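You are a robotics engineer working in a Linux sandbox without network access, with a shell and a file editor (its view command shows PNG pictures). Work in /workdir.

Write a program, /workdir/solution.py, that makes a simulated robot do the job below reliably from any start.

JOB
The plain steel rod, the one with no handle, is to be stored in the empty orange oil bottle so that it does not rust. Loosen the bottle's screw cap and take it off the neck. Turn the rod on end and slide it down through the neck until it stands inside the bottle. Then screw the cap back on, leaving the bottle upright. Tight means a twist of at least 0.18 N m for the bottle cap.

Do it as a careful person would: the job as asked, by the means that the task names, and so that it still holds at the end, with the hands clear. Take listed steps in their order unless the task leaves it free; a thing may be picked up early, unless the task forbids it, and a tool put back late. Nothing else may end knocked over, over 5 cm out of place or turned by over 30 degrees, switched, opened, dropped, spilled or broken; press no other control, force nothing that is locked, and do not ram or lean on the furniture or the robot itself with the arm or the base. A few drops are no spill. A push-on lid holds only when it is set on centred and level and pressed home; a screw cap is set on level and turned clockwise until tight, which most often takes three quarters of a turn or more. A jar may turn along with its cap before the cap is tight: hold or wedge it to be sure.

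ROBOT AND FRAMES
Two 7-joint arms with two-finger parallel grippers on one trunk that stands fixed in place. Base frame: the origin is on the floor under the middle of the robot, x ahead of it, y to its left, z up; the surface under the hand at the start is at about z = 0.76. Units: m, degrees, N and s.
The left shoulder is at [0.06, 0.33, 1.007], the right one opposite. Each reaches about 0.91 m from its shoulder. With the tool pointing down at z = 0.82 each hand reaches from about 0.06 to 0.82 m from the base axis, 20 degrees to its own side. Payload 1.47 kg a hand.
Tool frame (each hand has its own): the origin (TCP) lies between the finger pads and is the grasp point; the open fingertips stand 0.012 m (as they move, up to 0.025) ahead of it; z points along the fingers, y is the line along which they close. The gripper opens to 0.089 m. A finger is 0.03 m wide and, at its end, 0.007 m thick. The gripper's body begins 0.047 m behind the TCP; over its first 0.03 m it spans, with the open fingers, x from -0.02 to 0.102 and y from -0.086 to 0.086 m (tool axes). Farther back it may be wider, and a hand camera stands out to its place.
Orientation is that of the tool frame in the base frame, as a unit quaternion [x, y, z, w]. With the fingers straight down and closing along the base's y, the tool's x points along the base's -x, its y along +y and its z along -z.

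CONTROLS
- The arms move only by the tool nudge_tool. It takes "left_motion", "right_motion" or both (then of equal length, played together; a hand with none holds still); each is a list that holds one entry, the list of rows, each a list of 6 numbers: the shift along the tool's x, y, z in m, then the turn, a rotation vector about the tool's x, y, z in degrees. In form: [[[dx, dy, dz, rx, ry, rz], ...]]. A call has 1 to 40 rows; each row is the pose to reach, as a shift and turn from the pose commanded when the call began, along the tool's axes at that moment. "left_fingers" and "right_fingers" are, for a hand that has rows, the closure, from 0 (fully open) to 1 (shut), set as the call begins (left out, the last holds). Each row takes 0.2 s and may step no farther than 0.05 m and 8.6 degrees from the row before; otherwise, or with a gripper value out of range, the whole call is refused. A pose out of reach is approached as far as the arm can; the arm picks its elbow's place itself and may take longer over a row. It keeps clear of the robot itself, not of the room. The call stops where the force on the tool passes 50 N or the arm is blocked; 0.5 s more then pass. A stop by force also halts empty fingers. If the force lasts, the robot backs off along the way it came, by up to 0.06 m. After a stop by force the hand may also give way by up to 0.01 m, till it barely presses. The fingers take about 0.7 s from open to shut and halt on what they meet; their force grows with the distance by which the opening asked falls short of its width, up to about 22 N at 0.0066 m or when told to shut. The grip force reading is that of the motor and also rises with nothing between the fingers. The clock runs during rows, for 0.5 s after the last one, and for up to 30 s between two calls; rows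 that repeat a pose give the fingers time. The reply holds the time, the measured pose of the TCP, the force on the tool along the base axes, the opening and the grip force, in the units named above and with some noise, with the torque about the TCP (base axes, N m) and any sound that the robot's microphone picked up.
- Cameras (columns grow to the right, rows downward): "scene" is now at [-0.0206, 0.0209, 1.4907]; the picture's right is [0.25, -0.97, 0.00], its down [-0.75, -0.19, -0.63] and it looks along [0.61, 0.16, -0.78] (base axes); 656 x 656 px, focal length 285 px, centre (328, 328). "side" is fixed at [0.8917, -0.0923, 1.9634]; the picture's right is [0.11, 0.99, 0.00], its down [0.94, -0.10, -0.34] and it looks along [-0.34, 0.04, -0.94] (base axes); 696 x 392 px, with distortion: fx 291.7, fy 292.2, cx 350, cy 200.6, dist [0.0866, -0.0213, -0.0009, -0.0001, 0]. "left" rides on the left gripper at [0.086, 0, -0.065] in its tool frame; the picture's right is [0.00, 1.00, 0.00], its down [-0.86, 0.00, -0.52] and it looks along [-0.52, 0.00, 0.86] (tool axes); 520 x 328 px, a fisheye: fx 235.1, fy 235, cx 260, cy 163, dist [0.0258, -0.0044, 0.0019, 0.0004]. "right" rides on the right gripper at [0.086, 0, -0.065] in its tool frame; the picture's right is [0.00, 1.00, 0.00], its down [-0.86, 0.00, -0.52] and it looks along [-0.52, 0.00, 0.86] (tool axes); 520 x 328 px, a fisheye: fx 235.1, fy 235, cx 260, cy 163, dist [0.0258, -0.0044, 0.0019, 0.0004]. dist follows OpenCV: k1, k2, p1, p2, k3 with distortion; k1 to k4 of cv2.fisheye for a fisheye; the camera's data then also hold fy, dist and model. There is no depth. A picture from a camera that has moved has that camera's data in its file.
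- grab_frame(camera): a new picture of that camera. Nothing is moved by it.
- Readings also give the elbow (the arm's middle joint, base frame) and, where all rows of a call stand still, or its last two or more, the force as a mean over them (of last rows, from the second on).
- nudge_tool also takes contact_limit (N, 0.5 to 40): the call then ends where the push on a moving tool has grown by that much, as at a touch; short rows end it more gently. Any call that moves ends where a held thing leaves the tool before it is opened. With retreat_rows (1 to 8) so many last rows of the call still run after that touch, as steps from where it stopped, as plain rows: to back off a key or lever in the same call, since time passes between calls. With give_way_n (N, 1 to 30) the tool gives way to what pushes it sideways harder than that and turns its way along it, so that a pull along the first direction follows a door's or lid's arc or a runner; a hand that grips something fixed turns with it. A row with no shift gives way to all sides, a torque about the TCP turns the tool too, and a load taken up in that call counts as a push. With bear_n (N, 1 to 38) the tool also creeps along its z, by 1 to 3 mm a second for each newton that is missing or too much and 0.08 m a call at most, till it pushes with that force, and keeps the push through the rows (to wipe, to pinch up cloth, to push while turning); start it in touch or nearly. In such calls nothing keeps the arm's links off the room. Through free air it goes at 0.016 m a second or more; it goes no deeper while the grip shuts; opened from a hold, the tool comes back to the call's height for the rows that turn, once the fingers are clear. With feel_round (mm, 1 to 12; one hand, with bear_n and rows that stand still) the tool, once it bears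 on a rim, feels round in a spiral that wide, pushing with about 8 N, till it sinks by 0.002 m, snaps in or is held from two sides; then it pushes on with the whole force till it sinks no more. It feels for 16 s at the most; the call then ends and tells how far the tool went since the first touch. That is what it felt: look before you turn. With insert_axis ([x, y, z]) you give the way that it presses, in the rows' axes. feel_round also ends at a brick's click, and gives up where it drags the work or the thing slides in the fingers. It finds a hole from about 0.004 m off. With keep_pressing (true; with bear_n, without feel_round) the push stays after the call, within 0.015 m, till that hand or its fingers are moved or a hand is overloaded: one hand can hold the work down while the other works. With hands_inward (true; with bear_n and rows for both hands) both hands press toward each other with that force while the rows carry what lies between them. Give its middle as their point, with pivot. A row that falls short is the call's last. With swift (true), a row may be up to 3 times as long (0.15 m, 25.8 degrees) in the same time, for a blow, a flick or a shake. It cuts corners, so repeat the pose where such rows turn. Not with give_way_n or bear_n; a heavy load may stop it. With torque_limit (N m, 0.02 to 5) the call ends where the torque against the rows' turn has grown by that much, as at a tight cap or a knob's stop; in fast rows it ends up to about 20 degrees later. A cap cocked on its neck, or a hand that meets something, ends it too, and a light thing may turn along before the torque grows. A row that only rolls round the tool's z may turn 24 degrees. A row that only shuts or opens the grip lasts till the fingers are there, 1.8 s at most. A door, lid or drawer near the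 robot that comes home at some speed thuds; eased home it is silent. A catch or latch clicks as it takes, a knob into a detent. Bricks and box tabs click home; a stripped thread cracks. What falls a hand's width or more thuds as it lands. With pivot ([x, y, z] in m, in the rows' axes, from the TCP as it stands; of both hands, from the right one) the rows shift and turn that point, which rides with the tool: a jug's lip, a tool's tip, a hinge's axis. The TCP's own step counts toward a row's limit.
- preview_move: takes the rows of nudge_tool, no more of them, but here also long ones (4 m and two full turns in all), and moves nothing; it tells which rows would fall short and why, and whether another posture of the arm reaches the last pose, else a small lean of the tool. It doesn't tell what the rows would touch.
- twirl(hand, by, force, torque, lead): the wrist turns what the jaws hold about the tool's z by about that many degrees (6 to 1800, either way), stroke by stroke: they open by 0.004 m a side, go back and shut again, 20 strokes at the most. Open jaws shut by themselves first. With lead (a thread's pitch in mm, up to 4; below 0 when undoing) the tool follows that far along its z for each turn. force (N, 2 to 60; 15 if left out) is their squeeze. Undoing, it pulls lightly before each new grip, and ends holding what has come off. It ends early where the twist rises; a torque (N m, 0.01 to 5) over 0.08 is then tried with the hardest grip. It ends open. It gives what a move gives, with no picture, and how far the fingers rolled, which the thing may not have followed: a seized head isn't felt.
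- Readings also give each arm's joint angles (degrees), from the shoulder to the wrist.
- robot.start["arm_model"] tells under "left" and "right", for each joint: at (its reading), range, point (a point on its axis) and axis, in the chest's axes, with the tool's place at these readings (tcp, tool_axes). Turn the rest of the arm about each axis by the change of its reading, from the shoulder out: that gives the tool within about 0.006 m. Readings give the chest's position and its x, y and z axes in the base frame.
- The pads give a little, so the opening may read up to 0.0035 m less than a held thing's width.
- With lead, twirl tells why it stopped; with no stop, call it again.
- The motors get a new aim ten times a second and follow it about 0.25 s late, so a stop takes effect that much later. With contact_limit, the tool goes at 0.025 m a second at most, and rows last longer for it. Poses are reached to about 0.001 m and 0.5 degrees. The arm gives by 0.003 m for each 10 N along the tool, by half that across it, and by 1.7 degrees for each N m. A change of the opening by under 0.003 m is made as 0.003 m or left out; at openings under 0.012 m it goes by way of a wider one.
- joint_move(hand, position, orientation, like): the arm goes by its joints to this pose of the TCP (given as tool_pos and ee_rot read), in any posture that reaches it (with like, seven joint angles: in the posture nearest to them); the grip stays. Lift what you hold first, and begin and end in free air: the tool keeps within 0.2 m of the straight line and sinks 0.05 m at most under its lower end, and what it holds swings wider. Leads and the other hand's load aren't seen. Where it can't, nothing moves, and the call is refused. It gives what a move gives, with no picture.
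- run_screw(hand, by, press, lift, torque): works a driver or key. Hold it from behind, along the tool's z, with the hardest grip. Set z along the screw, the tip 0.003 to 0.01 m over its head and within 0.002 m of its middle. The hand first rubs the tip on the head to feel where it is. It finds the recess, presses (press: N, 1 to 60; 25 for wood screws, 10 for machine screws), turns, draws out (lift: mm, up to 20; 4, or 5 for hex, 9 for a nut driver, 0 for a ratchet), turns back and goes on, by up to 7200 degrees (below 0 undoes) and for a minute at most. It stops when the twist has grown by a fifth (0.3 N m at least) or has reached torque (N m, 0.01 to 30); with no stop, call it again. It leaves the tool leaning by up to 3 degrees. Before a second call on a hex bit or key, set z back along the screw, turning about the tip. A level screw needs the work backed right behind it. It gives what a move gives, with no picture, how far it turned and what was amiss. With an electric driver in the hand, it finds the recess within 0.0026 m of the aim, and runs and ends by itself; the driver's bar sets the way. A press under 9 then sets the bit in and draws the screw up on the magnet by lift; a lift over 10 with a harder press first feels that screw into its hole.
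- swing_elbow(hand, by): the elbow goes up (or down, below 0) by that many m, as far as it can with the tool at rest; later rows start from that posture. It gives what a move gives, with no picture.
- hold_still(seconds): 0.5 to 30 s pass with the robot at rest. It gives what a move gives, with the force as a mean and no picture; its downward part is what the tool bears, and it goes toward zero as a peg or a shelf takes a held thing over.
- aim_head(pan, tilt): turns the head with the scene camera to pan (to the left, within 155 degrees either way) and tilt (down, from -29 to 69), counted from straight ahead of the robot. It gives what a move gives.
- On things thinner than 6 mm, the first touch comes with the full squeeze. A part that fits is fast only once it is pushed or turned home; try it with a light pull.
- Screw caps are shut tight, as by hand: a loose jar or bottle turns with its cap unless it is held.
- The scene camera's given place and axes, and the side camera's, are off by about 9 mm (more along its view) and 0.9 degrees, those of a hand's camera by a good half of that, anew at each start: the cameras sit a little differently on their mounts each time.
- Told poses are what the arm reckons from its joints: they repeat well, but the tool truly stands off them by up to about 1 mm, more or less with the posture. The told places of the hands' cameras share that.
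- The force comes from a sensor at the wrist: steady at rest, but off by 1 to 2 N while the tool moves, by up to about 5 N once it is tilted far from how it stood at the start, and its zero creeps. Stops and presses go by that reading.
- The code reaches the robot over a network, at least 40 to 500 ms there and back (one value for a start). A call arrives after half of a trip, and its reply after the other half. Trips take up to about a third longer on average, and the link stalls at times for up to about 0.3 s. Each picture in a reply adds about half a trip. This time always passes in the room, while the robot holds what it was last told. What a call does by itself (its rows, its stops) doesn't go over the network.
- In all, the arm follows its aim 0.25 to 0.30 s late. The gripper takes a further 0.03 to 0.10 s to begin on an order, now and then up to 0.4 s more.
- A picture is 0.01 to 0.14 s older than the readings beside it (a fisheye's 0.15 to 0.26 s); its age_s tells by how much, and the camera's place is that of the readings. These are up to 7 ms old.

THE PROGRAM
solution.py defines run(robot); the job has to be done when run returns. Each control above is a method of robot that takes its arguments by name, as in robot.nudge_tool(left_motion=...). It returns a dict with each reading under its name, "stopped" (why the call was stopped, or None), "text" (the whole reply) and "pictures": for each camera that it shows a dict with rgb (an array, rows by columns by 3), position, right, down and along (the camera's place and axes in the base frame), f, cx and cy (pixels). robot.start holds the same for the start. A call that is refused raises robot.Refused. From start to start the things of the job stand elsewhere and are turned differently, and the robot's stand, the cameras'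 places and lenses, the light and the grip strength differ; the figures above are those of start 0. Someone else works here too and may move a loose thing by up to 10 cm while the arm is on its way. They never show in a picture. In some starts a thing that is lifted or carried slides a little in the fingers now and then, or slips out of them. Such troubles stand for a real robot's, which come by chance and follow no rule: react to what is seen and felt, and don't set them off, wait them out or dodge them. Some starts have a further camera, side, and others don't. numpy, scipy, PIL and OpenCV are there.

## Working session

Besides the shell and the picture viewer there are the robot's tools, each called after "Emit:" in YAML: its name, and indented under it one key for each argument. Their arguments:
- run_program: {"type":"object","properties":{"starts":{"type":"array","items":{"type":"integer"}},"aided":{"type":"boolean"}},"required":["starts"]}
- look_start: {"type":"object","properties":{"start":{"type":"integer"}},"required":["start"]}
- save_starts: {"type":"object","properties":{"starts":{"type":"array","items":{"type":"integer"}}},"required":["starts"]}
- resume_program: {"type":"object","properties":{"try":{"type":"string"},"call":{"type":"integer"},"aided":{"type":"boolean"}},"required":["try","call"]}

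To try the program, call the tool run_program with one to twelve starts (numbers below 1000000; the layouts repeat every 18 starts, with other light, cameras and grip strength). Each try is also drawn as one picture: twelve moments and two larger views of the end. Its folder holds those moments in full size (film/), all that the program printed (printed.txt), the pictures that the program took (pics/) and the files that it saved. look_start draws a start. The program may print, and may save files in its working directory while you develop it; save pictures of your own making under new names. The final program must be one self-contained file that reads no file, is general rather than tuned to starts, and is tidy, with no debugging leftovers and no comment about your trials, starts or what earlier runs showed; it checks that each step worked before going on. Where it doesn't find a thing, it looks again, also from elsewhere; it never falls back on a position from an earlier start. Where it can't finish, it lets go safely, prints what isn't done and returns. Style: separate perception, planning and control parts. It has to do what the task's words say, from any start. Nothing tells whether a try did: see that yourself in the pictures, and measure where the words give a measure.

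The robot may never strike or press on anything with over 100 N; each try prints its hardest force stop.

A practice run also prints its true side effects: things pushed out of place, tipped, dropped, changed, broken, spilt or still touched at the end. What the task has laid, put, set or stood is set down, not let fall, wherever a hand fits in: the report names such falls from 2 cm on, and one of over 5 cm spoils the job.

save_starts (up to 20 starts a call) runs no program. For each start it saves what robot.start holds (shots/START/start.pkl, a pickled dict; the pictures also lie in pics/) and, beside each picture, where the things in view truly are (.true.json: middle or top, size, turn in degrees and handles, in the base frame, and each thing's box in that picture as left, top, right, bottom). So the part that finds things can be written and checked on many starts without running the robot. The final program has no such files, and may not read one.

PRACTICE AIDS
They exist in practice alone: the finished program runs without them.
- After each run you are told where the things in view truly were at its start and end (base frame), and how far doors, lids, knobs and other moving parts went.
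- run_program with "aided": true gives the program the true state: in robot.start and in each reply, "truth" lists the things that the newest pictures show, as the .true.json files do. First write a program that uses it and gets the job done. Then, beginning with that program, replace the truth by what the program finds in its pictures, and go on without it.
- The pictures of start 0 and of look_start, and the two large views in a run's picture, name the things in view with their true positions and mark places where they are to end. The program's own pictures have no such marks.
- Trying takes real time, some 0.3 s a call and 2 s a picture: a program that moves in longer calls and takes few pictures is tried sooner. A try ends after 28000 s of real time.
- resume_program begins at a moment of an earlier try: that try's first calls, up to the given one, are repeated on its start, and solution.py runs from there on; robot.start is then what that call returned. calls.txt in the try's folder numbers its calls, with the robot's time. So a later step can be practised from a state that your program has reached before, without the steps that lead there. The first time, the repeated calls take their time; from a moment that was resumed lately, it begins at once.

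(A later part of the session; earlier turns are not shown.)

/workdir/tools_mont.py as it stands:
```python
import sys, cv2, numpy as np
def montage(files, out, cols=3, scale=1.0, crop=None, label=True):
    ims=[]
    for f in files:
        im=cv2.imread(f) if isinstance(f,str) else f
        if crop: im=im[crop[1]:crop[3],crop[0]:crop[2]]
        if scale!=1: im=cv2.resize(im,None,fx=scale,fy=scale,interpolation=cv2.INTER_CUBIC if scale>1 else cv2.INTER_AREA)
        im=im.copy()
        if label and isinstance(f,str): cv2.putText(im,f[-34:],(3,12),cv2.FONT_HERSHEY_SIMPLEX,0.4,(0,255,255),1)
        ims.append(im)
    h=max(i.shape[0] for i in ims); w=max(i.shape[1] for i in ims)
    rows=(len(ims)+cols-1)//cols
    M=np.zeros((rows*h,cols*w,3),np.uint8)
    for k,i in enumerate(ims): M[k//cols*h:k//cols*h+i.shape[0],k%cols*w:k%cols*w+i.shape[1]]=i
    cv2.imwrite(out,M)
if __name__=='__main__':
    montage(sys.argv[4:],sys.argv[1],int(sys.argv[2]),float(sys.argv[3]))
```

```bash
cd /workdir && cat src/e_job.py dev/wrap.py dev/e8.py
```

```text
# ----------------------------------------------------------------------------------------------------------------
# The job
# ----------------------------------------------------------------------------------------------------------------

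HOLD_HEIGHT = 0.125         # of the right hand on the bottle, over the table
HOLD_SHORT = 0.037          # its TCP stays this far short of the bottle's axis
CAP_GRIP = 0.007            # the left TCP over the cap's top
CAP_WIDTHS = (0.029, 0.038)
BODY_WIDTHS = (0.068, 0.079)
ROD_WIDTHS = (0.004, 0.013)
ROD_BITE = 0.0125           # how much of the rod's end lies between the fingers
ROD_AHEAD = 0.021           # where the held rod crosses the tool's z


class Job:
    def __init__(self, robot):
        self.robot = robot
        self.readings = dict(robot.start)
        self.left, self.right = (Hand(robot, self.readings, name) for name in ("left", "right"))
        self.table = TABLE_ABOUT
        self.bottle = None
        self.cap = None
        self.turned = 0.0

    def scene(self, hand):
        other = self.right if hand is self.left else self.left
        centres, radii = other.arm.spheres(other.joints[None], other.opening)
        parts = [capsule(centre, centre, radius) for centre, radius in zip(centres[0], radii)]
        parts += [capsule(h.arm.shoulder - UP * 0.27, h.arm.shoulder, 0.065) for h in (hand, other)]
        parts += [capsule([-0.1, 0, 0.7], [-0.1, 0, 1.5], 0.035), capsule([-0.08, 0, 1.52], [-0.08, 0, 1.52], 0.1)]
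        things = bottle_capsules(self.bottle) if self.bottle else []
        return Scene(hand.arm, hand.joints, hand.pose, hand.opening, self.table, parts, things, hand.load)

    def travel(self, hand, goals, tails=None, at_work=None, costs=None, step=0.035):
        scene = self.scene(hand)
        route = plan_route(scene, goals, tails and followed_by(scene, tails, at_work), costs)
        if route is None:
            raise Failure(f"the {hand.name} hand has no free way")
        hand.move(*route.waypoints, step=step)
        if route.margin < 1 or abs(route.joints - hand.joints).max() > 0.06: LOG('route', hand.name, round(route.margin, 2), np.degrees(route.joints - hand.joints).round(0), np.degrees(hand.joints))
        return route.goal

    def home(self, hand):
        side = 1 if hand is self.left else -1
        return np.array([0.38, 0.42 * side, self.table + 0.33])

    def go_home(self, hand):
        goal = pose(self.home(hand), 260 if hand is self.left else 100)
        like = hand.arm.solve(np.radians([75, -45, -50, 120, -35, 95, -80]), goal)
        self.travel(hand, [pose(goal[:3], hand.pose[3]), goal])
        LOG('home', np.degrees(hand.joints), np.degrees(like))
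        hand.call("joint_move", hand=hand.name, position=goal[:3].tolist(),
                  orientation=Rotation.from_matrix(tool_axes(goal)).as_quat().tolist(), like=np.degrees(like).tolist())
        LOG('home', np.degrees(hand.joints))

    def head_view(self, point):
        direction = point - [-0.1, 0, 1.53]
        self.left.call("aim_head", pan=heading_of(direction),
                       tilt=float(np.degrees(np.arctan2(-direction[2], np.hypot(*direction[:2])))))
        return self.head_picture()

    def head_picture(self):
        return View(self.left.call("grab_frame", camera="scene")["pictures"]["scene"])

    def hold_pose(self, bottle, heading, back=0.0):
        return pose(bottle.foot + UP * HOLD_HEIGHT - unit(heading) * (HOLD_SHORT + back), heading, 0)

    def do(self):
        left, right = self.left, self.right
        self.go_home(left); self.go_home(right)
        TAG('survey'); self.head_view(np.array([0.4, 0, 0.8])); self.bottle = T.bottle()
        for hand, sense in ((left, 1), (right, -1)):
            home = self.home(hand)
            for turn, pitch, by in ((80, 90, [0, 0, 0]), (10, 105, [0.03, -0.09 * sense, -0.03]), (170, 75, [0.03, -0.06 * sense, 0])):
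                self.travel(hand, [pose(home + by, 180 + sense * turn, pitch)])
                TAG('calib'); hand.look()
        self.travel(right, [pose(self.home(right), 100)])
        # turn
        top = self.bottle.foot + UP * (CAP_TOP + CAP_GRIP)
        self.travel(left, [pose(top + UP * 0.08, h) for h in (270, 300, 330, 0)])
        TAG('over'); left.look(); self.bottle = T.bottle()
        top = self.bottle.foot + UP * (CAP_TOP + CAP_GRIP)
        headings = np.arange(70, 141, 10)
        best = None
        sc = self.scene(right); sc.robot_parts = sc.robot_parts[-4:]
        for h in sorted(list(headings) + [self.bottle.heading % 180], key=lambda h: abs(wrap(h - self.bottle.heading, 180))):
            b = Bottle(self.bottle.foot, h); s2 = replace(sc, things=bottle_capsules(b))
            pre = self.hold_pose(b, h, 0.1)
            r = plan_route(s2, [pre], followed_by(s2, [[pre, self.hold_pose(b, h)]], 'on the bottle'))
            if r and (best is None or r.margin > best[0]): best = (r.margin, h)
            if best and best[0] > 0.9: break
        turn = wrap(best[1] - self.bottle.heading, 180); LOG('turn', best, turn)
        if abs(turn) > 1:
            h = left.pose[3]
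            left.open(0.06); left.move(pose(top + UP * 0.03, h)); TAG('capnear'); left.look(); self.bottle = T.bottle()
            top = self.bottle.foot + UP * (CAP_TOP + CAP_GRIP)
            left.move(pose(top + UP * 0.03, h))
            left.feel(pose(top, h), step=0.005); LOG('cap width', left.shut())
            left.move(pose(top, h + turn), step=0.02); left.open(0.06)
            left.move(pose(top + UP * 0.08, h + turn)); TAG('over'); left.look(); self.bottle = T.bottle(); self.turned = turn
        self.hold()
        # unscrew
        top = self.bottle.foot + UP * (CAP_TOP + CAP_GRIP)
        left.open(0.06); left.move(pose(top + UP * 0.03, left.pose[3])); TAG('capnear'); left.look()
        left.feel(pose(top, left.pose[3]), step=0.005)
        r = left.call('twirl', hand='left', by=-900, lead=-3, force=20, torque=1.0); LOG(r['text'].split('\n')[-3:], left.pose, left.opening)
        left.move(shifted(left.pose, UP * 0.06), step=0.01); TAG('capoff'); left.look(); right.look()
        spot = np.array([0.37, max(self.bottle.foot[1] + 0.2, 0.25), self.table + CAP_HEIGHT + CAP_GRIP])
        self.travel(left, [pose(spot + UP * 0.06, h) for h in (180, 225, 270, 315, 0)], step=0.025); TAG('capcarry'); left.look()
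        LOG('cap down', left.feel(pose(spot - UP * 0.004, left.pose[3]), step=0.005), left.pose, left.opening)
        left.open(0.06); left.move(shifted(left.pose, UP * 0.05)); TAG('captable'); left.look()
        left.move(shifted(left.pose, UP * 0.1)); TAG('captable'); left.look()
        self.release()
        for attempt in range(4):
            try:
                self.rod_in(); break
            except Failure as e:
                LOG('ROD FAIL', e, right.pose, T.get('steel rod')); right.open(0.03); right.move(shifted(right.pose, UP * 0.05))
        self.hold()
        # cap back
        TAG('captable'); left.look(); cap = np.array(T.get('bottle cap')['centre']); h = left.pose[3]
        left.move(pose(cap + UP * 0.05, h)); TAG('captable'); left.look(); cap = np.array(T.get('bottle cap')['centre'])
        left.move(pose(cap + UP * 0.05, h))
        left.feel(pose(cap + UP * (0.01 + CAP_GRIP), h), step=0.005); LOG('cap width', left.shut())
        left.move(shifted(left.pose, UP * 0.05), step=0.01); TAG('capcarry'); left.look()
        top = self.bottle.foot + UP * (CAP_TOP + CAP_GRIP)
        hs = np.arange(0, 360, 30)
        self.travel(left, [pose(top + UP * 0.07, h) for h in hs], [[pose(top + UP * 0.07, h), pose(top, h), pose(top, h - 310)] for h in hs], 'on the bottle', step=0.025)
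        TAG('capover'); left.look(); right.look(); LOG(T.get('bottle cap'), T.get('oil bottle'), left.pose)
        h = left.pose[3]
        left.move(pose(top + UP * 0.022, h), step=0.01); TAG('capabove'); right.look()
        LOG('seat', left.feel(pose(top, h), 4, 0.002), left.pose)
        r = left.nudge(np.zeros((10, 6)), bear_n=6, feel_round=4); LOG(r['text'].split('\n')[-1:], left.pose, left.read('contact_force'))
        for k in range(5):
            r = left.nudge([[0, 0, 0, 0, 0, 4 * (i + 1)] for i in range(25)], bear_n=5, torque_limit=0.2); LOG('turn', r['stopped'], left.pose, left.read('ft_torque'), left.read('contact_force'))
            if r['stopped']: break
        TAG('tight'); right.look(); LOG(T.get('bottle cap'), T.get('oil bottle'))
        r = left.call('twirl', hand='left', by=90, lead=3, force=20, torque=0.3); LOG(r['text'].split('\n')[-3:], left.pose, left.opening)
        TAG('tight'); right.look(); LOG(T.get('bottle cap'), T.get('oil bottle'))
        left.open(0.06); left.move(shifted(left.pose, UP * 0.08)); TAG('capon'); right.look()
        self.release()
        if self.turned:
            TAG('over'); left.look(); self.bottle = T.bottle()
            top = self.bottle.foot + UP * (CAP_TOP + CAP_GRIP)
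            k = self.travel(left, [pose(top + UP * 0.05, h) for h in hs], [[pose(top + UP * 0.05, h), pose(top, h), pose(top, h - self.turned)] for h in hs], 'on the bottle')
            left.feel(pose(top, hs[k]), step=0.005); left.shut(); left.move(pose(top, hs[k] - self.turned), step=0.02); left.open(0.06)
            left.move(shifted(left.pose, UP * 0.1))
        TAG('end'); self.head_picture()

    def rod_in(self):
        right = self.right
        # rod
        TAG('rodsurvey'); self.head_view(np.array([0.4, -0.1, 0.8])); rod = T.rod()
        mid = rod.ends.mean(0)
        self.travel(right, [pose(mid + UP * 0.3, h) for h in (60, 120, 180)]); TAG('rodhigh'); right.look(); rod = T.rod()
        right.open(0.03)
        for attempt in range(3):
            grips = [pose(a + (a - b) / ROD_LENGTH * (FINGER_HALF_WIDTH - ROD_BITE), heading_of(a - b)) for a, b in (rod.ends, rod.ends[::-1])]
            for g in grips: g[2] = self.table + 0.0262
            k = self.travel(right, [shifted(g, UP * 0.12) for g in grips], [[shifted(g, UP * 0.12), g] for g in grips], 'on the table')
            TAG('rodnear'); right.look(); new = T.rod()
            if np.linalg.norm(new.ends - rod.ends) < 0.004:
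                right.move(shifted(grips[k], UP * 0.035)); TAG('rodclose'); right.look(); new = T.rod()
                if np.linalg.norm(new.ends - rod.ends) < 0.004: break
                right.move(shifted(grips[k], UP * 0.12))
            LOG('rod moved'); rod = new
        g = grips[k]
        LOG('touch', right.feel(shifted(g, -UP * 0.004), 3), right.pose); right.move(shifted(right.pose, UP * 0.0006)); LOG('rod width', right.shut(), 'end', k)
        right.load = np.array([[-x, 0, ROD_AHEAD, 0.006] for x in np.linspace(0.03, 0.175, 7)])
        right.move(shifted(right.pose, UP * 0.06), step=0.01); TAG('rodlift'); right.look()
        TAG('neckbare'); self.head_view(self.bottle.foot + UP * 0.25); self.bottle = T.bottle()
        rim = self.bottle.foot + UP * RIM_HEIGHT
        lows = [pose(rim + UP * (FINGER_HALF_WIDTH + 0.0015) - unit(h) * ROD_AHEAD, h, 0) for h in (75, 90, 105, 120)]
        highs = [shifted(p, UP * (ROD_LENGTH + 0.025)) for p in lows]
        k = self.travel(right, highs, [[a, b] for a, b in zip(highs, lows)], 'on the bottle', step=0.02)
        TAG('hang'); self.head_picture(); right.look(); LOG('hang', right.pose, right.opening, T.get('steel rod'))
        right.move(shifted(highs[k], -UP * 0.06), step=0.01); TAG('hang2'); self.head_picture()
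        right.move(shifted(lows[k], UP * 0.02), step=0.012)
        LOG('rim', right.feel(lows[k], 3), right.pose, right.opening); TAG('rodin'); self.head_picture(); right.look(); LOG(T.get('steel rod'))
        right.open(0.04); LOG(self.readings['text'].split('\n')[-2:])
        right.move(shifted(right.pose, UP * 0.02), shifted(right.pose, UP * 0.03 - right.axes[:, 2] * 0.08)); TAG('rodgone'); right.look(); self.bottle = T.bottle(); LOG(T.get('steel rod'), T.get('oil bottle'))

    def hold(self):
        right = self.right
        right.open()
        for attempt in range(3):
            b = self.bottle; h = 100 + wrap(b.heading - 100, 180)
            pre = self.hold_pose(b, h, 0.1)
            self.travel(right, [pre], [[pre, self.hold_pose(b, h)]], 'on the bottle'); TAG('holdfar'); right.look(); self.bottle = T.bottle()
            if np.linalg.norm(self.bottle.foot - b.foot) < 0.003:
                right.move(self.hold_pose(b, h, 0.05)); TAG('holdnear'); right.look(); self.bottle = T.bottle()
                if np.linalg.norm(self.bottle.foot - b.foot) < 0.003: break
            LOG('bottle moved')
        right.move(self.hold_pose(b, h), step=0.01); right.open(0.079); LOG('hold', right.shut()); TAG('held'); right.look(); self.bottle = T.bottle()

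    def release(self):
        self.right.open(); self.right.move(shifted(self.right.pose, -self.right.axes[:, 2] * 0.1), step=0.02)


def run(robot):
    Job(robot).do()

import pickle as _pk, traceback as _tb
np.set_printoptions(precision=4, suppress=True, linewidth=200)
_MODEL={'left': {'at': [57.25, -41.27, -19.25, 108.76, -13.4, 110.41, -142.22], 'range': [[-175.0, 175.0], [-116.0, 118.0], [-175.0, 175.0], [-3.0, 181.0], [-175.0, 175.0], [-95.0, 178.0], [-175.0, 175.0]], 'point': [[0.06, 0.33, 0.0], [0.06, 0.33, 0.0], [-0.0445, 0.4926, 0.2202], [-0.0098, 0.4706, 0.2529], [0.2342, 0.3041, 0.4428], [0.2342, 0.3041, 0.4428], [0.2941, 0.2575, 0.3457]], 'axis': [[0.0, 0.0, -1.0], [0.8411, 0.5409, 0.0], [0.3568, -0.5548, -0.7516], [0.66, 0.7191, -0.2175], [-0.7408, 0.5746, -0.348], [0.613, 0.7901, -0.0003], [0.0008, -0.0002, 1.0]], 'slides': [False, False, False, False, False, False, False], 'tcp': [0.294, 0.2576, 0.1959], 'tool_axes': [[-1.0, 0.0004, 0.0008], [0.0004, 1.0, 0.0002], [-0.0008, 0.0002, -1.0]]}, 'right': {'at': [108.02, -36.13, -80.27, 90.57, -35.73, 95.19, -153.77], 'range': [[-175.0, 175.0], [-116.0, 118.0], [-175.0, 175.0], [-3.0, 181.0], [-175.0, 175.0], [-95.0, 178.0], [-175.0, 175.0]], 'point': [[0.06, -0.33, 0.0], [0.06, -0.33, 0.0], [0.1134, -0.4943, 0.2367], [0.1604, -0.4715, 0.2419], [0.4812, -0.3638, 0.3359], [0.4812, -0.3638, 0.3359], [0.5495, -0.3302, 0.239]], 'axis': [[0.0, 0.0, 1.0], [-0.951, -0.3093, 0.0], [0.1823, -0.5607, 0.8077], [-0.4069, 0.7048, 0.5811], [0.8932, 0.4401, 0.0916], [-0.442, 0.897, -0.0006], [0.0013, 0.0, -1.0]], 'slides': [False, False, False, False, False, False, False], 'tcp': [0.5497, -0.3302, 0.0892], 'tool_axes': [[-1.0, 0.0, -0.0013], [0.0, 1.0, 0.0], [0.0013, 0.0, -1.0]]}}
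class _Truth:
    things={}; tag='start'; log=[]; t=0; lastpos={}
    def get(s,n):
        t=s.things.get(n); return t and {k:v for k,v in t.items() if k in('centre','yaw','tilt','foot_top_z','seen')}
    def bottle(s):
        t=s.things['oil bottle']; return Bottle(np.array([*t['centre'][:2],0.76]),t['yaw'])
    def rod(s):
        t=s.things['steel rod']; c=np.array(t['centre']); u=unit(float(t['yaw']))*ROD_LENGTH/2; return Rod(np.array([c-u,c+u]))
T=_Truth()
def TAG(t): T.tag=t
_LOG=[]
def LOG(*a): _LOG.append(' '.join(map(str,('[%.0f]'%T.t,)+a)))
class _Proxy:
    def __init__(s,r): s.r=r; s.start=dict(r.start); s.start.setdefault('arm_model',_MODEL); s.Refused=r.Refused; s.note('start',{},r.start)
    def note(s,name,kw,rep):
        T.t=rep.get('t',T.t)
        for t in rep.get('truth') or []: T.things[t['name']]=dict(t,seen=T.t)
        e={k:v for k,v in rep.items() if k not in('pictures','truth','text')}
        e['truth']={t['name']:t for t in rep.get('truth') or [] if t['name'] in('oil bottle','bottle cap','steel rod')}
        e['pictures']={c:dict({k:v for k,v in p.items() if k!='rgb'},png=cv2.imencode('.png',np.ascontiguousarray(p['rgb']))[1].tobytes()) for c,p in rep.get('pictures',{}).items()}
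        e['call']=name; e['tag']=T.tag; T.log.append(e)
        tail=[l for l in rep.get('text','').split('\n') if ': [' not in l and not l.startswith(('t:','left_','right_','taken'))]
        if tail and name not in('start','twirl'): LOG('   reply',name,[l[:110] for l in tail])
    def __getattr__(s,name):
        def f(**kw):
            rep=getattr(s.r,name)(**kw); s.note(name,kw,rep); return rep
        return f
_run=run
def run(robot):
    import sys,io
    try: _run(_Proxy(robot))
    except Exception: LOG(_tb.format_exc()); print(_tb.format_exc()[-160:])
    open('log.txt','w').write('\n'.join(_LOG)+'\n')
    _pk.dump(T.log,open('log.pkl','wb'))

def _do(self):
    left, right = self.left, self.right
    self.go_home(left); self.go_home(right)
    TAG('survey'); self.head_view(np.array([0.4, 0, 0.8])); self.bottle = T.bottle()
    for hand, sense in ((left, 1), (right, -1)):
        for x, y, z, turn, pitch in ((0.36, 0.42, 0.30, 80, 90), (0.36, 0.42, 0.14, 80, 90), (0.40, 0.36, 0.30, 10, 110), (0.40, 0.38, 0.32, 170, 70), (0.36, 0.36, 0.33, 100, 65)):
            try: self.travel(hand, [pose([x, y * sense, self.table + z], 180 + sense * turn, pitch)])
            except Failure as e: LOG('skip', hand.name, x, y, z, turn, pitch, e); continue
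            hand.call('hold_still', seconds=0.5)
            TAG('calib'); hand.look()
        self.travel(hand, [pose(self.home(hand), 180 + sense * 80)])
    for y in (-0.3, -0.12):
        try: self.travel(right, [pose([0.33, y, self.table + 0.33], h) for h in (0, 30, 60)])
        except Failure as e: LOG('skip', y); continue
        right.call('hold_still', seconds=0.5); TAG('rodhigh'); right.look()
    rod = T.rod()
    grips = [pose(a + (a - b) / ROD_LENGTH * (FINGER_HALF_WIDTH - ROD_BITE), heading_of(a - b)) for a, b in (rod.ends, rod.ends[::-1])]
    for g in grips: g[2] = self.table + 0.0262
    right.open(0.04)
    for g in grips:
        try:
            self.travel(right, [shifted(g, UP * 0.12)], [[shifted(g, UP * 0.12), g]], 'on the table')
            right.call('hold_still', seconds=0.5); TAG('rodnear'); right.look()
            if np.linalg.norm(T.rod().ends.mean(0) - rod.ends.mean(0)) > 0.005: break
            right.move(shifted(g, UP * 0.035)); right.call('hold_still', seconds=0.5); TAG('rodclose'); right.look(); right.move(shifted(g, UP * 0.12))
        except Failure as e: LOG('skip rod', g, e)
    self.travel(right, [pose(self.home(right), 100)])
    top = self.bottle.foot + UP * (CAP_TOP + CAP_GRIP)
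    self.travel(left, [pose(top + UP * 0.08, h) for h in (270, 300, 330, 0)])
    left.call('hold_still', seconds=0.5); TAG('over'); left.look(); self.bottle = T.bottle()
    top = self.bottle.foot + UP * (CAP_TOP + CAP_GRIP)
    left.open(0.06); left.move(pose(top + UP * 0.04, left.pose[3])); left.call('hold_still', seconds=0.5); TAG('capnear'); left.look()
Job.do = _do
```

```bash
cd /workdir && cat src/b1_view.py src/b2_outline.py
```

```text
# ----------------------------------------------------------------------------------------------------------------
# Perception: cameras
# ----------------------------------------------------------------------------------------------------------------

class View:
    """One picture with its camera. mount is the camera's shift (m) and turn (rad) from its told place, in its axes."""

    def __init__(self, picture, mount=np.zeros(6)):
        self.picture = picture
        self.rgb = np.asarray(picture["rgb"], np.float32)[..., :3]
        told = np.column_stack([picture["right"], picture["down"], picture["along"]])
        self.position = np.asarray(picture["position"]) + told @ mount[:3]
        self.axes = told @ Rotation.from_rotvec(mount[3:]).as_matrix()
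        self.focal = np.array([picture["f"], picture.get("fy", picture["f"])])
        self.centre = np.array([picture["cx"], picture["cy"]]) - 0.5
        self.fisheye = np.asarray(picture["dist"]) if picture.get("model") == "fisheye" else None

    def bend(self, angle):
        """The distance from the picture's centre, in focal lengths, of a ray at this angle to the camera's axis."""
        if self.fisheye is None:
            return np.tan(np.minimum(angle, 1.5))
        return angle * np.polyval(np.r_[self.fisheye[::-1], 1.0], angle ** 2)

    def project(self, points):
        local = (points - self.position) @ self.axes
        aside = np.linalg.norm(local[..., :2], axis=-1, keepdims=True) + 1e-12
        return self.centre + self.focal * local[..., :2] / aside * self.bend(np.arctan2(aside, local[..., 2:]))

    def rays(self, pixels):
        offset = (pixels - self.centre) / self.focal
        aside = np.linalg.norm(offset, axis=-1, keepdims=True) + 1e-12
        angles = np.linspace(0, 1.5, 1500)
        angle = np.interp(aside, self.bend(angles), angles)
        return np.concatenate([offset / aside * np.sin(angle), np.cos(angle)], -1) @ self.axes.T

    def on_level(self, pixels, z):
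        """Where the rays of these pixels meet the level plane at z."""
        rays = self.rays(pixels)
        return self.position + rays * (z - self.position[2]) / rays[..., 2:]

    def shows(self, pixels):
        """Which pixels lie inside the picture, and inside a fisheye's circle."""
        size = np.array(self.rgb.shape[1::-1])
        inside = ((pixels > 2) & (pixels < size - 3)).all(-1)
        if self.fisheye is not None:
            inside &= np.linalg.norm(pixels - self.centre, axis=-1) < size[0] / 2 - 6
        return inside

    def chart(self, points):
        """The colours at a grid of points, and where they are in view."""
        pixels = self.project(points)
        return sample(self.rgb, pixels), self.shows(pixels)


def sample(image, pixels):
    """The image's values at a grid of pixels."""
    return cv2.remap(image, pixels.astype(np.float32), None, cv2.INTER_LINEAR, borderMode=cv2.BORDER_REPLICATE)


def level_grid(middle, half_sizes, step, heading=0.0):
    """A level grid of points round the middle. Its columns run along the heading."""
    along, across = (np.arange(-round(half / step), round(half / step) + 1) * step for half in half_sizes)
    return middle + along[None, :, None] * unit(heading) + across[:, None, None] * unit(heading + 90.0)


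def blur(image, sigma):
    return cv2.GaussianBlur(image.astype(np.float32), (0, 0), sigma)


def peak_offset(before, peak, after):
    """Where a parabola through three evenly spaced values peaks, in steps from the middle one."""
    return np.clip(0.5 * (after - before) / np.maximum(2 * peak - before - after, 1e-9), -0.5, 0.5)


def pale(rgb):
    """Which colours are light and nearly grey, as the bench's top is."""
    most, least = rgb.max(-1), rgb.min(-1)
    return (least > 0.6 * most) & (most > 0.45 * np.percentile(most, 85))


def texture_matches(first, second, grid, reach):
    """Pairs of pixels at which two views show the same spot of the bench's grain."""
    half, charts, usable = 14, [], []
    for view in (first, second):
        colours, shown = view.chart(grid)
        rays = grid - view.position
        steep = -rays[..., 2] > 0.55 * np.linalg.norm(rays, axis=-1)
        grey = np.log(colours.mean(-1) + 5)
        charts.append(blur(grey, 0.8) - blur(grey, 3.0))
        usable.append(shown & steep & pale(blur(colours, 2.0)))
    usable = ndimage.minimum_filter(usable[0] & usable[1], 2 * half + 1)
    spots, edge = [], half + reach
    for row in range(edge, grid.shape[0] - edge, half):
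        for column in range(edge, grid.shape[1] - edge, half):
            if not usable[row, column]:
                continue
            patch = charts[0][row - half:row + half + 1, column - half:column + half + 1]
            window = charts[1][row - edge:row + edge + 1, column - edge:column + edge + 1]
            fit = cv2.matchTemplate(window, patch, cv2.TM_CCOEFF_NORMED)
            i, j = np.unravel_index(fit.argmax(), fit.shape)
            if fit[i, j] > 0.5 and 0 < min(i, j) and max(i, j) < 2 * reach:
                down, right = i - reach + peak_offset(*fit[i - 1:i + 2, j]), j - reach + peak_offset(*fit[i, j - 1:j + 2])
                moved = down * (grid[1, 0] - grid[0, 0]) + right * (grid[0, 1] - grid[0, 0])
                spots.append([grid[row, column], grid[row, column] + moved])
    spots = np.reshape(spots, (-1, 2, 3))
    return first.project(spots[:, 0]), second.project(spots[:, 1])


def calibrate(pictures, table):
    """The mount of a hand's camera that makes its pictures of the bench agree, or None where they don't."""
    mount, spread = np.zeros(6), np.array([0.005] * 3 + [0.009] * 3)
    pairs = list(combinations(range(len(pictures)), 2))
    for reach in (16, 4):
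        views = [View(picture, mount) for picture in pictures]
        middle = np.mean([view.on_level(view.centre, table) for view in views], 0)
        grid = level_grid(middle, (0.4, 0.4), 0.0015)
        matches = [texture_matches(views[a], views[b], grid, reach) for a, b in pairs]

        def misfits(mount):
            views = [View(picture, mount) for picture in pictures]
            return np.concatenate([(views[a].on_level(first, table) - views[b].on_level(second, table))[:, :2]
                                   for (a, b), (first, second) in zip(pairs, matches)])

        mount = least_squares(lambda m: np.r_[misfits(m).ravel() / 0.0005, m / spread], mount,
                              x_scale=spread, loss="soft_l1").x
    agreeing = np.linalg.norm(misfits(mount), axis=1) < 0.001
    if DEBUG: print([len(m[0]) for m in matches], agreeing.mean(), np.median(np.linalg.norm(misfits(mount), axis=1)))
    return mount if agreeing.sum() >= 30 and agreeing.mean() > 0.6 else None

# ----------------------------------------------------------------------------------------------------------------
# Perception: the bottle and its cap
# ----------------------------------------------------------------------------------------------------------------

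def section(z, half_long, half_short=None, corner=None):
    """A level rectangle with round corners, or a circle, about the z axis."""
    half_short, corner = half_short or half_long, corner or half_long
    out = unit(np.arange(0.0, 360.0, 7.5) + 3.75)
    return out * corner + np.sign(out) * [half_long - corner, half_short - corner, 0.0] + UP * z


# Convex solids, as points on their hulls.
BODY = np.vstack([section(0.0, 0.059, 0.0335, 0.0205), section(0.0045, 0.062, 0.0365, 0.0235),
                  section(0.1435, 0.062, 0.0365, 0.0235), section(0.1527, 0.0592, 0.0353, 0.0235),
                  section(NECK_FOOT, 0.0108)])
NECK = np.vstack([section(z, NECK_RADIUS) for z in (NECK_FOOT, RIM_HEIGHT)])
CAP = np.vstack([section(z, CAP_RADIUS) for z in (-CAP_HEIGHT / 2, CAP_HEIGHT / 2)])


def bottle_solids(capped):
    return [BODY, CAP + UP * (CAP_TOP - CAP_HEIGHT / 2) if capped else NECK]


def orange(view, faint=False):
    """Where the picture has the colour of the bottle and its cap; faint takes in their sheen at a grazing angle."""
    hue, saturation, value = cv2.cvtColor(blur(view.rgb, 0.6) / 255, cv2.COLOR_RGB2HSV).transpose(2, 0, 1)
    hue = wrap(hue)
    mask = (hue > 4) & (hue < 22) & (saturation > 0.42) & (value > 0.17)
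    if faint:
        mask |= (hue > -12) & (hue < 20) & (saturation > 0.2) & (saturation < 0.55) & (value > 0.3)
    return mask.astype(np.float32)


def contour(view, solid):
    """Evenly spread points round the outline of a convex solid, and its outward normals in the picture."""
    local = (solid - view.position) @ turn_up_to(solid.mean(0) - view.position)
    hull = solid[cv2.convexHull((local[:, :2] / local[:, 2:]).astype(np.float32), returnPoints=False).ravel()]
    loop = np.vstack([hull, hull[:1]])
    run = np.r_[0, np.cumsum(np.linalg.norm(np.diff(view.project(loop), axis=0), axis=1) + 1e-9)]
    at = np.linspace(0, run[-1], int(np.clip(run[-1] / 2.5, 24, 240)), endpoint=False)
    points, before, after = (np.column_stack([np.interp((at + k) % run[-1], run, column) for column in loop.T])
                             for k in (0, -1, 1))
    normals = (view.project(after) - view.project(before)) @ [[0, -1], [1, 0]]
    normals *= np.sign(((view.project(points) - view.project(hull.mean(0))) * normals).sum())
    return points, normals / (np.linalg.norm(normals, axis=1, keepdims=True) + 1e-9)


def silhouette(view, contours, grow):
    """The pixels inside these contours, grown by some pixels."""
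    mask = np.zeros(view.rgb.shape[:2], np.float32)
    for points, _ in contours:
        cv2.fillPoly(mask, [view.project(points).round().astype(np.int32)], 1.0)
    return cv2.dilate(mask, np.ones((2 * grow + 1,) * 2, np.uint8))


def behind_bottle(view, bottle, capped, grow):
    """The pixels that the bottle covers."""
    turn = about_up(bottle.heading)
    return silhouette(view, [contour(view, solid @ turn.T + bottle.foot) for solid in bottle_solids(capped)], grow)


def edges(mask, strength, pixels, normals, reach):
    """Along each normal, the nearest spot where the mask ends, moved to where the strength falls; and which have one."""
    steps = np.arange(-reach - 4, reach + 4.1, 0.5)
    lines = pixels[:, None] + steps[:, None] * normals[:, None]
    runs = sliding_window_view(sample(mask, lines) > 0.5, 16, axis=1)
    ends = runs[..., 4:8].all(-1) & ~runs[..., 8:12].any(-1)
    window = np.where(ends, np.abs(steps[7:-8]), np.inf).argmin(1)[:, None] + np.arange(2, 13)
    fall = np.take_along_axis(np.maximum(-np.diff(sample(strength, lines), axis=1), 0), window, 1) ** 2 + 1e-9
    offsets = ((steps[window] + 0.25) * fall).sum(1) / fall.sum(1)
    return pixels + offsets[:, None] * normals, ends.any(1)


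def fit_outline(view, solids, place, guess, spread, reaches, hidden=0.0):
    """Fit the orange outline of solids that place(parameters) turns and shifts, leaving out hidden pixels.

    Gives the parameters, and the share of the outline that is seen where it should be.
    """
    found, guess, spread = np.array(guess, float), np.array(guess, float), np.array(spread, float)
    mask, redness = orange(view, faint=True), view.rgb[..., 0] - view.rgb[..., 1]
    for reach in reaches:
        turn, shift = place(found)
        contours, free = [contour(view, solid @ turn.T + shift) for solid in solids], []
        for own in contours:
            covered = silhouette(view, [other for other in contours if other is not own], 1) + hidden
            pixels = view.project(own[0])
            free.append(view.shows(pixels) & (sample(covered, pixels[None])[0] < 0.5))
        points, normals = (np.vstack(part)[np.concatenate(free)] for part in zip(*contours))
        if len(points) < 12:
            return found, 0.0
        spots, seen = edges(mask, redness, view.project(points), normals, reach)
        local, spots, normals = (points[seen] - shift) @ turn, spots[seen], normals[seen]

        def misfits(parameters):
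            turn, shift = place(parameters)
            return ((view.project(local @ turn.T + shift) - spots) * normals).sum(1)

        found = least_squares(lambda p: np.r_[misfits(p) / (reach / 4), (p - guess) / spread], found,
                              x_scale=spread, loss="cauchy", max_nfev=15).x
    return found, (np.abs(misfits(found)) < 1.0).sum() / len(points)


def fit_bottle(view, guess, capped, reaches=(16, 12, 6, 3, 2)):
    """The bottle near the guess, and the share of its outline that is seen."""
    found, share = fit_outline(view, bottle_solids(capped), lambda p: (about_up(p[3]), p[:3]),
                               [*guess.foot, guess.heading], [0.05, 0.05, 0.0002, 90.0], reaches)
    return Bottle(np.array([*found[:2], guess.foot[2]]), found[3]), share


def find_bottle(view, middle, half_sizes, capped):
    """The upright bottle in the part of the bench round the middle, or None."""
    feet = level_grid(middle, half_sizes, 0.01).reshape(-1, 3)
    inner = np.vstack([section(z, 0.05, 0.027, 0.018)[::4] for z in (0.015, 0.075, 0.14)]
                      + [UP * z for z in (0.165, 0.18, 0.195, 0.205)] * 2)
    mask, fits = orange(view, faint=True), []
    for heading in range(0, 180, 30):
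        pixels = view.project(feet[:, None] + inner @ about_up(heading).T)
        cover = ((sample(mask, pixels) * 2.5 - 1.5) * view.shows(pixels)).mean(1)
        score = cover / ((feet + UP * 0.1 - view.position) ** 2).sum(1).clip(0.12 ** 2)
        if score.max() > 0:
            fits.append(fit_bottle(view, Bottle(feet[score.argmax()], heading), capped))
    bottle, share = max(fits, key=lambda fit: fit[1], default=(None, 0.0))
    if DEBUG: print('share %.2f' % share, end=' ')
    return bottle if share > 0.5 else None


def align(picture, bottle):
    """The mount with which the head's camera sees the open bottle where it is known to stand, or None."""
    told = View(picture)

    def place(mount):
        view = View(picture, mount)
        turn = told.axes @ view.axes.T
        return turn @ about_up(bottle.heading), told.position + turn @ (bottle.foot - view.position)

    mount, share = fit_outline(told, bottle_solids(False), place, np.zeros(6), [0.009] * 3 + [0.016] * 3, (16, 12, 6, 3, 2))
    if DEBUG: print('align %.2f' % share, end=' ')
    return mount if share > 0.6 else None


def is_hollow(view, centre, normal, radius):
    """Whether a round end with this rim is darker inside than on its rim."""
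    rings = np.stack([section(0.0, radius * share) for share in (0.45, 0.6, 0.75, 0.88, 0.94, 1.0)])
    red = view.chart(centre + rings @ turn_up_to(normal).T)[0][..., 0]
    if DEBUG: print('hollow %.2f' % (np.median(red[:3]) / np.median(red[3:].max(0))), end=' ')
    return np.median(red[:3]) < 0.8 * np.median(red[3:].max(0))


def find_mouth(view, bottle):
    """The middle of the bottle's open mouth, from the inner edge of its rim, or None."""
    centre, out = bottle.foot + UP * RIM_HEIGHT, section(0.0, 1.0)
    for reach in (0.003, 0.0015):
        radii = MOUTH_RADIUS + np.linspace(-reach, reach, 31)
        light = np.log(view.chart(centre + out[:, None] * radii[:, None])[0].sum(-1) + 150)
        rise = np.gradient(ndimage.gaussian_filter1d(light, 1.5, axis=1), axis=1)
        rim = centre + out * radii[rise.argmax(1), None]

        def misfits(spot):
            return np.linalg.norm(rim[:, :2] - spot[:2], axis=1) - MOUTH_RADIUS - spot[2]

        spot = least_squares(lambda p: np.r_[misfits(p), p[2]] / 0.0003, [*centre[:2], 0.0], x_scale=0.001, loss="cauchy").x
        centre = np.array([*spot[:2], centre[2]])
    if DEBUG: print('rim %.2f dr %.2f' % ((np.abs(misfits(spot)) < 0.0005).mean(), spot[2] * 1000), end=' ')
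    return centre if (np.abs(misfits(spot)) < 0.0005).mean() > 0.6 and is_hollow(view, centre, UP, NECK_RADIUS) else None


def fit_loose_cap(view, spot, hidden):
    """The cap that rests on the bench near this spot, and the share of its outline that is seen."""
    found, share = fit_outline(view, [CAP], lambda p: (np.eye(3), p), spot + UP * CAP_HEIGHT / 2,
                               [0.02, 0.02, 0.0003], (8, 4, 2), hidden)
    fits = [(share + 0.05, found, UP)]
    for heading in range(0, 180, 30):
        found, share = fit_outline(view, [CAP], lambda p: (turn_up_to(unit(p[3])), p[:3]),
                                   [*(spot + UP * CAP_RADIUS), heading], [0.02, 0.02, 0.0003, 90.0], (8, 4, 2, 2), hidden)
        fits.append((share, found[:3], unit(found[3])))
    if DEBUG: print('fits', np.round([f[0] for f in fits], 2), end=' ')
    share, middle, axis = max(fits, key=lambda fit: fit[0])
    facing = axis * np.sign((view.position - middle) @ axis)
    hollow = is_hollow(view, middle + facing * CAP_HEIGHT / 2, facing, CAP_RADIUS)
    return Cap(middle, -facing if hollow else facing), share


def find_cap(view, middle, radius, bottle):
    """The loose cap on the bench within the radius of the middle, or None."""
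    hidden = behind_bottle(view, bottle, False, 3)
    blobs = ndimage.binary_opening(ndimage.binary_closing(orange(view) > 0.5, iterations=2) & (hidden < 0.5))
    _, _, stats, centres = cv2.connectedComponentsWithStats(blobs.astype(np.uint8))
    fits = []
    for area, centre in zip(stats[1:, cv2.CC_STAT_AREA], centres[1:]):
        spot = view.on_level(centre, middle[2] + 0.013) - UP * 0.013
        whole = np.pi * (view.focal[0] * 0.018 / np.linalg.norm(spot - view.position)) ** 2
        if view.rays(centre)[2] < -0.3 and np.linalg.norm(spot - middle) < radius and 0.3 < area / whole < 1.8:
            fits.append(fit_loose_cap(view, spot, hidden))
    cap, share = max(fits, key=lambda fit: fit[1], default=(None, 0.0))
    return cap if share > 0.7 else None


def fit_held_cap(view, tcp, axes):
    """The cap that sits upright between the fingers, in the tool's frame, or None."""
    def place(p):
        return axes @ turn_up_to([np.sin(p[2]), 0, -np.cos(p[2])]), tcp + axes @ [p[0], 0, p[1]]

    pads = [tcp + np.array([[x, y * side, z] for x in (-0.016, 0.016) for y in (0.0165, 0.03) for z in (-0.03, 0.026)])
            @ axes.T for side in (-1, 1)]
    hidden = silhouette(view, [contour(view, pad) for pad in pads], 2)
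    (x, z, tilt), share = fit_outline(view, [CAP], place, [0.0, CAP_GRIP + CAP_HEIGHT / 2, 0.0],
                                      [0.005, 0.003, 0.1], (16, 8, 4, 2), hidden)
    if DEBUG: print('held %.2f' % share, end=' ')
    return Cap(np.array([x, 0, z]), np.array([np.sin(tilt), 0, -np.cos(tilt)])) if share > 0.4 else None
```

```bash
cd /workdir && cat src/b4_rod.py src/b5_bench.py; cat dev/lg.py dev/see.py dev/t_hang.py dev/t_cap.py
```

```text
# ----------------------------------------------------------------------------------------------------------------
# Perception: the rod
# ----------------------------------------------------------------------------------------------------------------

def rod_layers(view):
    """A picture's log brightness, and where it is pale like the bench, grey like steel, and not the bench."""
    rows, columns = np.indices(view.rgb.shape[:2])
    shown = view.shows(np.stack([columns, rows], -1))
    smooth = blur(view.rgb, 0.7)
    bench, grey = pale(smooth), smooth.min(-1) > 0.55 * smooth.max(-1)
    layers = [np.log(view.rgb.mean(-1) + 10), bench & shown, grey & shown, ~bench & shown]
    return np.stack(layers, -1).astype(np.float32)


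def box(image, along, across, step):
    """The mean over a box of this size (m), in a chart with this step."""
    size = tuple(int(length / step) // 2 * 2 + 1 for length in (along, across))
    return cv2.blur(image, size, borderType=cv2.BORDER_CONSTANT)


def rod_score(chart, step, contrast):
    """For each spot of a chart of rod_layers, how much it looks like the middle of a rod that lies along the rows.

    On the bench a rod is a streak with shaded flanks; out over the bench's edge it is brighter than the floor.
    """
    chart = box(chart, 0.02, 0, step)
    edge, flank = round(0.0038 / step), round(0.0086 / step)
    left, right = np.roll(chart, flank, 0), np.roll(chart, -flank, 0)
    light = chart[..., 0]
    shaded = np.minimum(left[..., 0] - np.roll(light, edge, 0), right[..., 0] - np.roll(light, -edge, 0))
    slope = np.gradient(light, step, axis=0)
    streaked = 0.012 * (box(np.abs(slope), 0, 0.012, step) - np.abs(box(slope, 0, 0.012, step)))
    lying = np.tanh(np.sqrt(np.maximum(shaded, 0) * np.maximum(streaked, 0)) / contrast)
    lying *= left[..., 1] * right[..., 1] * chart[..., 2]
    bright = np.maximum(light - np.maximum(left[..., 0], right[..., 0]), 0)
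    overhang = np.tanh(bright / (3 * contrast)) * np.maximum(left[..., 3], right[..., 3]) * chart[..., 1]
    score = np.minimum(box(np.maximum(lying, overhang), ROD_LENGTH, 0, step), 2 * box(lying, ROD_LENGTH, 0, step))
    score[:flank] = score[-flank:] = 0
    return score


def best_rod(view, layers, middle, radius, headings, step, contrast):
    """The score, middle and heading of what looks most like a lying rod within the radius of the middle."""
    found = []
    for heading in headings:
        grid = level_grid(middle, (radius + ROD_LENGTH / 2, radius + 0.01), step, heading)
        score = rod_score(sample(layers, view.project(grid)), step, contrast)
        spot = np.unravel_index(score.argmax(), score.shape)
        found.append((score[spot], grid[spot], heading))
    return max(found, key=lambda candidate: candidate[0])


def rod_end(view, layers, near, outward):
    """How well each spot round this one, going outward, fits as a rod's end; and the rod's width there."""
    step, window, inner = 0.0005, 20, slice(10, 45)
    strip = sample(layers, view.project(level_grid(near, (0.035, 0.0085), step, outward)))
    light, centre = strip[..., 0], len(strip) // 2
    detail = light - ndimage.gaussian_filter1d(light, 6, axis=0, mode="nearest")
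    own = detail[:, inner].mean(1)
    likeness = np.where(strip[[0, -1], :, 3].max(0) > 0.5, (light[centre] - light[[0, -1]].max(0)) / 0.4,
                        own @ detail / (own @ own + 1e-6))
    fit = np.correlate(likeness.clip(-0.2, 1.2), np.repeat([1.0, -1.0], window), "same") / window
    ray = near - view.position
    parallax = 0.5 * ROD_RADIUS * (ray @ unit(outward)) / -ray[2]
    slope = np.gradient(ndimage.gaussian_filter1d(light[:, inner].mean(1), 1.0))
    flanks = np.maximum([-slope[centre - 5:centre - 16:-1], slope[centre + 5:centre + 16]], 0) ** 3 + 1e-12
    width = step * (flanks @ np.arange(5, 16) / flanks.sum(1)).sum()
    return np.interp(np.arange(-30, 31) + parallax / step, np.arange(len(fit)) - len(fit) // 2, fit), width


def find_rod(view, middle, radius):
    """The rod that lies on the bench within the radius of the middle, thick end first, or None."""
    layers, middle = rod_layers(view), middle + UP * ROD_RADIUS
    score, middle, heading = best_rod(view, layers, middle, radius, np.arange(0.0, 180.0, 1.5), 0.00125, 0.12)
    if DEBUG: print('score %.2f' % score, end=' ')
    if score < 0.45:
        return None
    _, middle, heading = best_rod(view, layers, middle, 0.012, heading + np.arange(-3, 3.1, 0.25), 0.0005, 0.6)
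    half = unit(heading) * ROD_LENGTH / 2
    for _ in range(2):
        ahead, width_ahead = rod_end(view, layers, middle + half, heading)
        behind, width_behind = rod_end(view, layers, middle - half, heading + 180)
        middle = middle + unit(heading) * 0.0005 * ((ahead + behind[::-1]).argmax() - 30)
    if DEBUG: print('ends %.2f widths %.1f %.1f' % ((ahead + behind[::-1]).max(), 1000 * width_ahead, 1000 * width_behind), end=' ')
    return Rod(middle + np.outer([1, -1] if width_ahead > width_behind else [-1, 1], half))


def find_hanging_rod(view, before, grip, ahead, length):
    """The rod that hangs from the grip and may lean along ahead, from what has changed since the picture before.

    Gives a point on its axis at the grip's height and its downward direction, or None.
    """
    change = np.abs(view.rgb / view.rgb.mean() - before.rgb / before.rgb.mean()).sum(-1)
    change = np.tanh(change / 0.5).astype(np.float32)
    offsets, leans = np.arange(-0.024, 0.0241, 0.0005), np.radians(np.arange(-16, 16.1, 0.25))
    downs = np.sin(leans)[:, None] * ahead - np.cos(leans)[:, None] * UP
    depths = np.linspace(0.03, length - 0.008, 30)
    cover = np.array([sample(change, view.project(grip + offsets[:, None, None] * ahead + depths[:, None] * down)).mean(1)
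                      for down in downs])
    cover = ndimage.gaussian_filter1d(cover, 4, axis=1)
    score = cover[:, 24:-24] - 0.5 * (cover[:, :-48] + cover[:, 48:])
    lean, offset = np.unravel_index(score.argmax(), score.shape)
    if DEBUG: print('hang %.2f' % score.max(), end=' ')
    return (grip + offsets[24 + offset] * ahead, downs[lean]) if score.max() > 0.15 else None


# ----------------------------------------------------------------------------------------------------------------
# Perception: the bench
# ----------------------------------------------------------------------------------------------------------------

class Bench:
    """Where the bench's top is bare, from several views. The bottle's own place counts as bare."""

    def __init__(self, views, bottle):
        self.step = 0.005
        self.grid = level_grid(np.array([0.45, 0.0, bottle.foot[2]]), (0.4, 0.7), self.step)
        bare, seen = np.zeros((2, *self.grid.shape[:2]))
        for view in views:
            colours, shown = view.chart(self.grid)
            colours, rays = blur(colours, 0.7), self.grid - view.position
            shown &= -rays[..., 2] > 0.45 * np.linalg.norm(rays, axis=-1)
            shown &= sample(behind_bottle(view, bottle, True, 6), view.project(self.grid)) < 0.5
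            tint = colours / (colours.sum(-1, keepdims=True) + 1)
            light = shown & pale(colours)
            bare += light & (np.abs(tint - np.median(tint[light], 0)).sum(-1) < 0.08)
            seen += shown
        bare = (bare > 0) & (bare >= 0.4 * seen) | (from_bottle(self.grid, bottle) < 0.025)
        parts, _ = ndimage.label(bare)
        bare = parts == np.bincount(parts[bare]).argmax()
        self.rooms = ndimage.distance_transform_edt(np.pad(bare, 1))[1:-1, 1:-1] * self.step

    def room(self, points):
        """How far these points are from the bench's edge and from the other things on it."""
        cells = (np.atleast_2d(points) - self.grid[0, 0])[..., 1::-1] / self.step
        return ndimage.map_coordinates(self.rooms, np.moveaxis(cells, -1, 0), order=1)
import pickle,glob,sys,cv2,numpy as np,functools
sys.path.insert(0,'/workdir')
from tools_mont import montage
def folder(n):
    n=str(n)
    if '_' in n:
        a,b=n.split('_'); return '/workdir/runs/%03d_start%s'%(int(a),b)
    return sorted(glob.glob('/workdir/runs/%03d_*'%int(n)))[0]
@functools.lru_cache(8)
def load(n):
    L=pickle.load(open(folder(n)+'/log.pkl','rb')); st={}; out=[]; tr={}
    for e in L:
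        tr=dict(tr,**e['truth']); st=dict(st,**e); st['truth']=tr; out.append(st)
    return out
def rgb(p): return cv2.imdecode(np.frombuffer(p['png'],np.uint8),1)
def pics(n,tags=None,cam=None):
    out=[]
    for i,e in enumerate(load(n)):
        for c,p in e['pictures'].items():
            if (tags is None or e['tag'] in tags or str(i) in tags) and (cam is None or c in cam): out.append((dict(e,i=i,run=n,cam=c),dict(p,rgb=rgb(p))))
    return out
def sheet(items,out,cols=3,scale=1.0):
    ims=[]
    for e,p in items:
        im=cv2.resize(p['rgb'][...,::-1],None,fx=scale,fy=scale,interpolation=cv2.INTER_CUBIC if scale>1 else cv2.INTER_AREA); cv2.putText(im,'%s:%d %s %s t%.0f'%(e['run'],e['i'],e['tag'],e['cam'],e['t']),(3,12),0,0.45,(0,255,255),1); ims.append(im)
    montage(ims,out,cols)
if __name__=='__main__':
    sheet(sum([pics(r,None if sys.argv[2]=='all' else sys.argv[2].split(','),sys.argv[3].split(',')) for r in sys.argv[1].split(',')],[]),'/workdir/v/a.png',int(sys.argv[4]),float(sys.argv[5]))
import glob,sys
sys.path.insert(0,'/workdir/dev')
from lg import *
DEBUG=False
for f in sorted(glob.glob('/workdir/src/[ab]*.py')): exec(compile(open(f).read(),f,'exec'))
np.set_printoptions(precision=4,suppress=True,linewidth=200)
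def t_bottle(e):
    t=e['truth']['oil bottle']; return Bottle(np.array([*t['centre'][:2],0.76]),t['yaw'])
import os,pickle
def mount_of(r,cam):
    if cam=='scene': return np.zeros(6)
    f='/workdir/v/mount_%s_%s.pkl'%(r,cam)
    if not os.path.exists(f): pickle.dump(calibrate([p for e,p in pics(r,['calib'],[cam])],0.76),open(f,'wb'))
    return pickle.load(open(f,'rb'))
R12=['12_%d'%k for k in (2,4,5,6,7,8,9,10,11,12)]
def save(im,name='a'): cv2.imwrite('/workdir/v/%s.png'%name,np.clip(im,0,255).astype(np.uint8)[...,::-1] if im.ndim==3 else np.clip(im,0,255).astype(np.uint8))
def u8(im):
    im=np.clip(im,0,255).astype(np.uint8)
    return np.ascontiguousarray(im[...,::-1]) if im.ndim==3 else cv2.cvtColor(im,cv2.COLOR_GRAY2BGR)
import pickle,json
@functools.lru_cache(100)
def shot(n):
    st=pickle.load(open('/workdir/shots/%d/start.pkl'%n,'rb')); tr={}
    for f in glob.glob('/workdir/shots/%d/pics/*.true.json'%n):
        j=json.load(open(f)); j=j if isinstance(j,list) else j.get('things',j)
        for t in j: tr[t['name']]=t
    return dict(st,truth=tr)
SHOTS=[0]+list(range(2,18))
def t_rod(e):
    t=e['truth']['steel rod']; c=np.array(t['centre']); u=unit(float(t['yaw']))*ROD_LENGTH/2; return Rod(np.array([c-u,c+u]))
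import sys; sys.path.insert(0,'/workdir/dev')
import see,time
from see import *
see.DEBUG=True
for r in ('11_2','11_3'):
    e0,p0=pics(r,["neckbare"])[0]; m=align(p0,t_bottle(e0)); b0=View(p0,m); print(m)
    for e,p in pics(r,['hang','hang2'],['scene']):
        v=View(p,m); b=t_bottle(e); f=find_bottle(v,b.foot,(.12,.12),False); f0=find_bottle(b0,b.foot,(.12,.12),False); print((f.foot-f0.foot)*1000,end=' ')
        R=Rotation.from_quat(e['right_ee_rot']).as_matrix(); g=np.array(e['right_tool_pos'])+R[:,2]*.021
        o=find_hanging_rod(v,b0,g,R[:,2],.175); t=e['truth']['steel rod']
        print(r,e['i'],(o[0]-g)@R[:,2]*1000,np.degrees(o[1]@R[:,2]).round(2),'centre err',(o[0]+o[1]*(g[2]-t['centre'][2])-t['centre'])@R*1000,t['tilt'])
ims=[]
for r in R12[:8]:
    its=pics(r,['calib']); B=Bench([View(p,mount_of(r,e['cam'])) for e,p in its],t_bottle(its[0][0]))
    im=u8(np.where(B.rooms>0,80+B.rooms*1200,0))[::-1]; ims.append(np.ascontiguousarray(im))
montage(ims,'v/a.png',8,1.4)
see.DEBUG=False
import types
for r in R12:
    e,p=pics(r,['survey'])[0]; bs=see.bottle_solids; see.bottle_solids=lambda c:bs(True); m=align(p,t_bottle(e)); see.bottle_solids=bs
    print(r,None if m is None else (m[:3]*1000).round(0),None if m is None else np.degrees(m[3:]).round(1),end='; ')
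import sys; sys.path.insert(0,'/workdir/dev')
import see,time
from see import *
see.DEBUG=True
for r,mr in (('9_0','9_0'),('10','9_0'),('11_2','12_2'),('11_3','11_3')):
    for e,p in pics(r,['captable','side','capcarry','capoff','capover'],['left']):
        c=e['truth']['bottle cap']; v=View(p,mount_of(mr,'left')); b=t_bottle(e); cc=np.array(c['centre'])
        print('%-5s %3d %-8s'%(r,e['i'],e['tag']),end=' ')
        if e['tag'] in('captable','side'):
            f=find_cap(v,np.array([.4,.1,.76]),.4,b); print(None if f is None else ((1000*(f.middle-cc)).round(1),f.top.round(2)),end=' ')
        else:
            R=Rotation.from_quat(e['left_ee_rot']).as_matrix(); tcp=np.array(e['left_tool_pos']); f=fit_held_cap(v,tcp,R)
            print(None if f is None else ((1000*f.middle).round(1),np.degrees(f.top[0]).round(1)),(1000*(cc-tcp)@R).round(1),end=' ')
        if e['tag'] in('capoff','capover','side'):
            fb=find_bottle(v,b.foot,(.1,.1),False); m=fb and find_mouth(v,fb); print(fb and (1000*(fb.foot-b.foot))[:2].round(1),None if m is None else (1000*(m-b.foot))[:2].round(1),end='')
        print()
```

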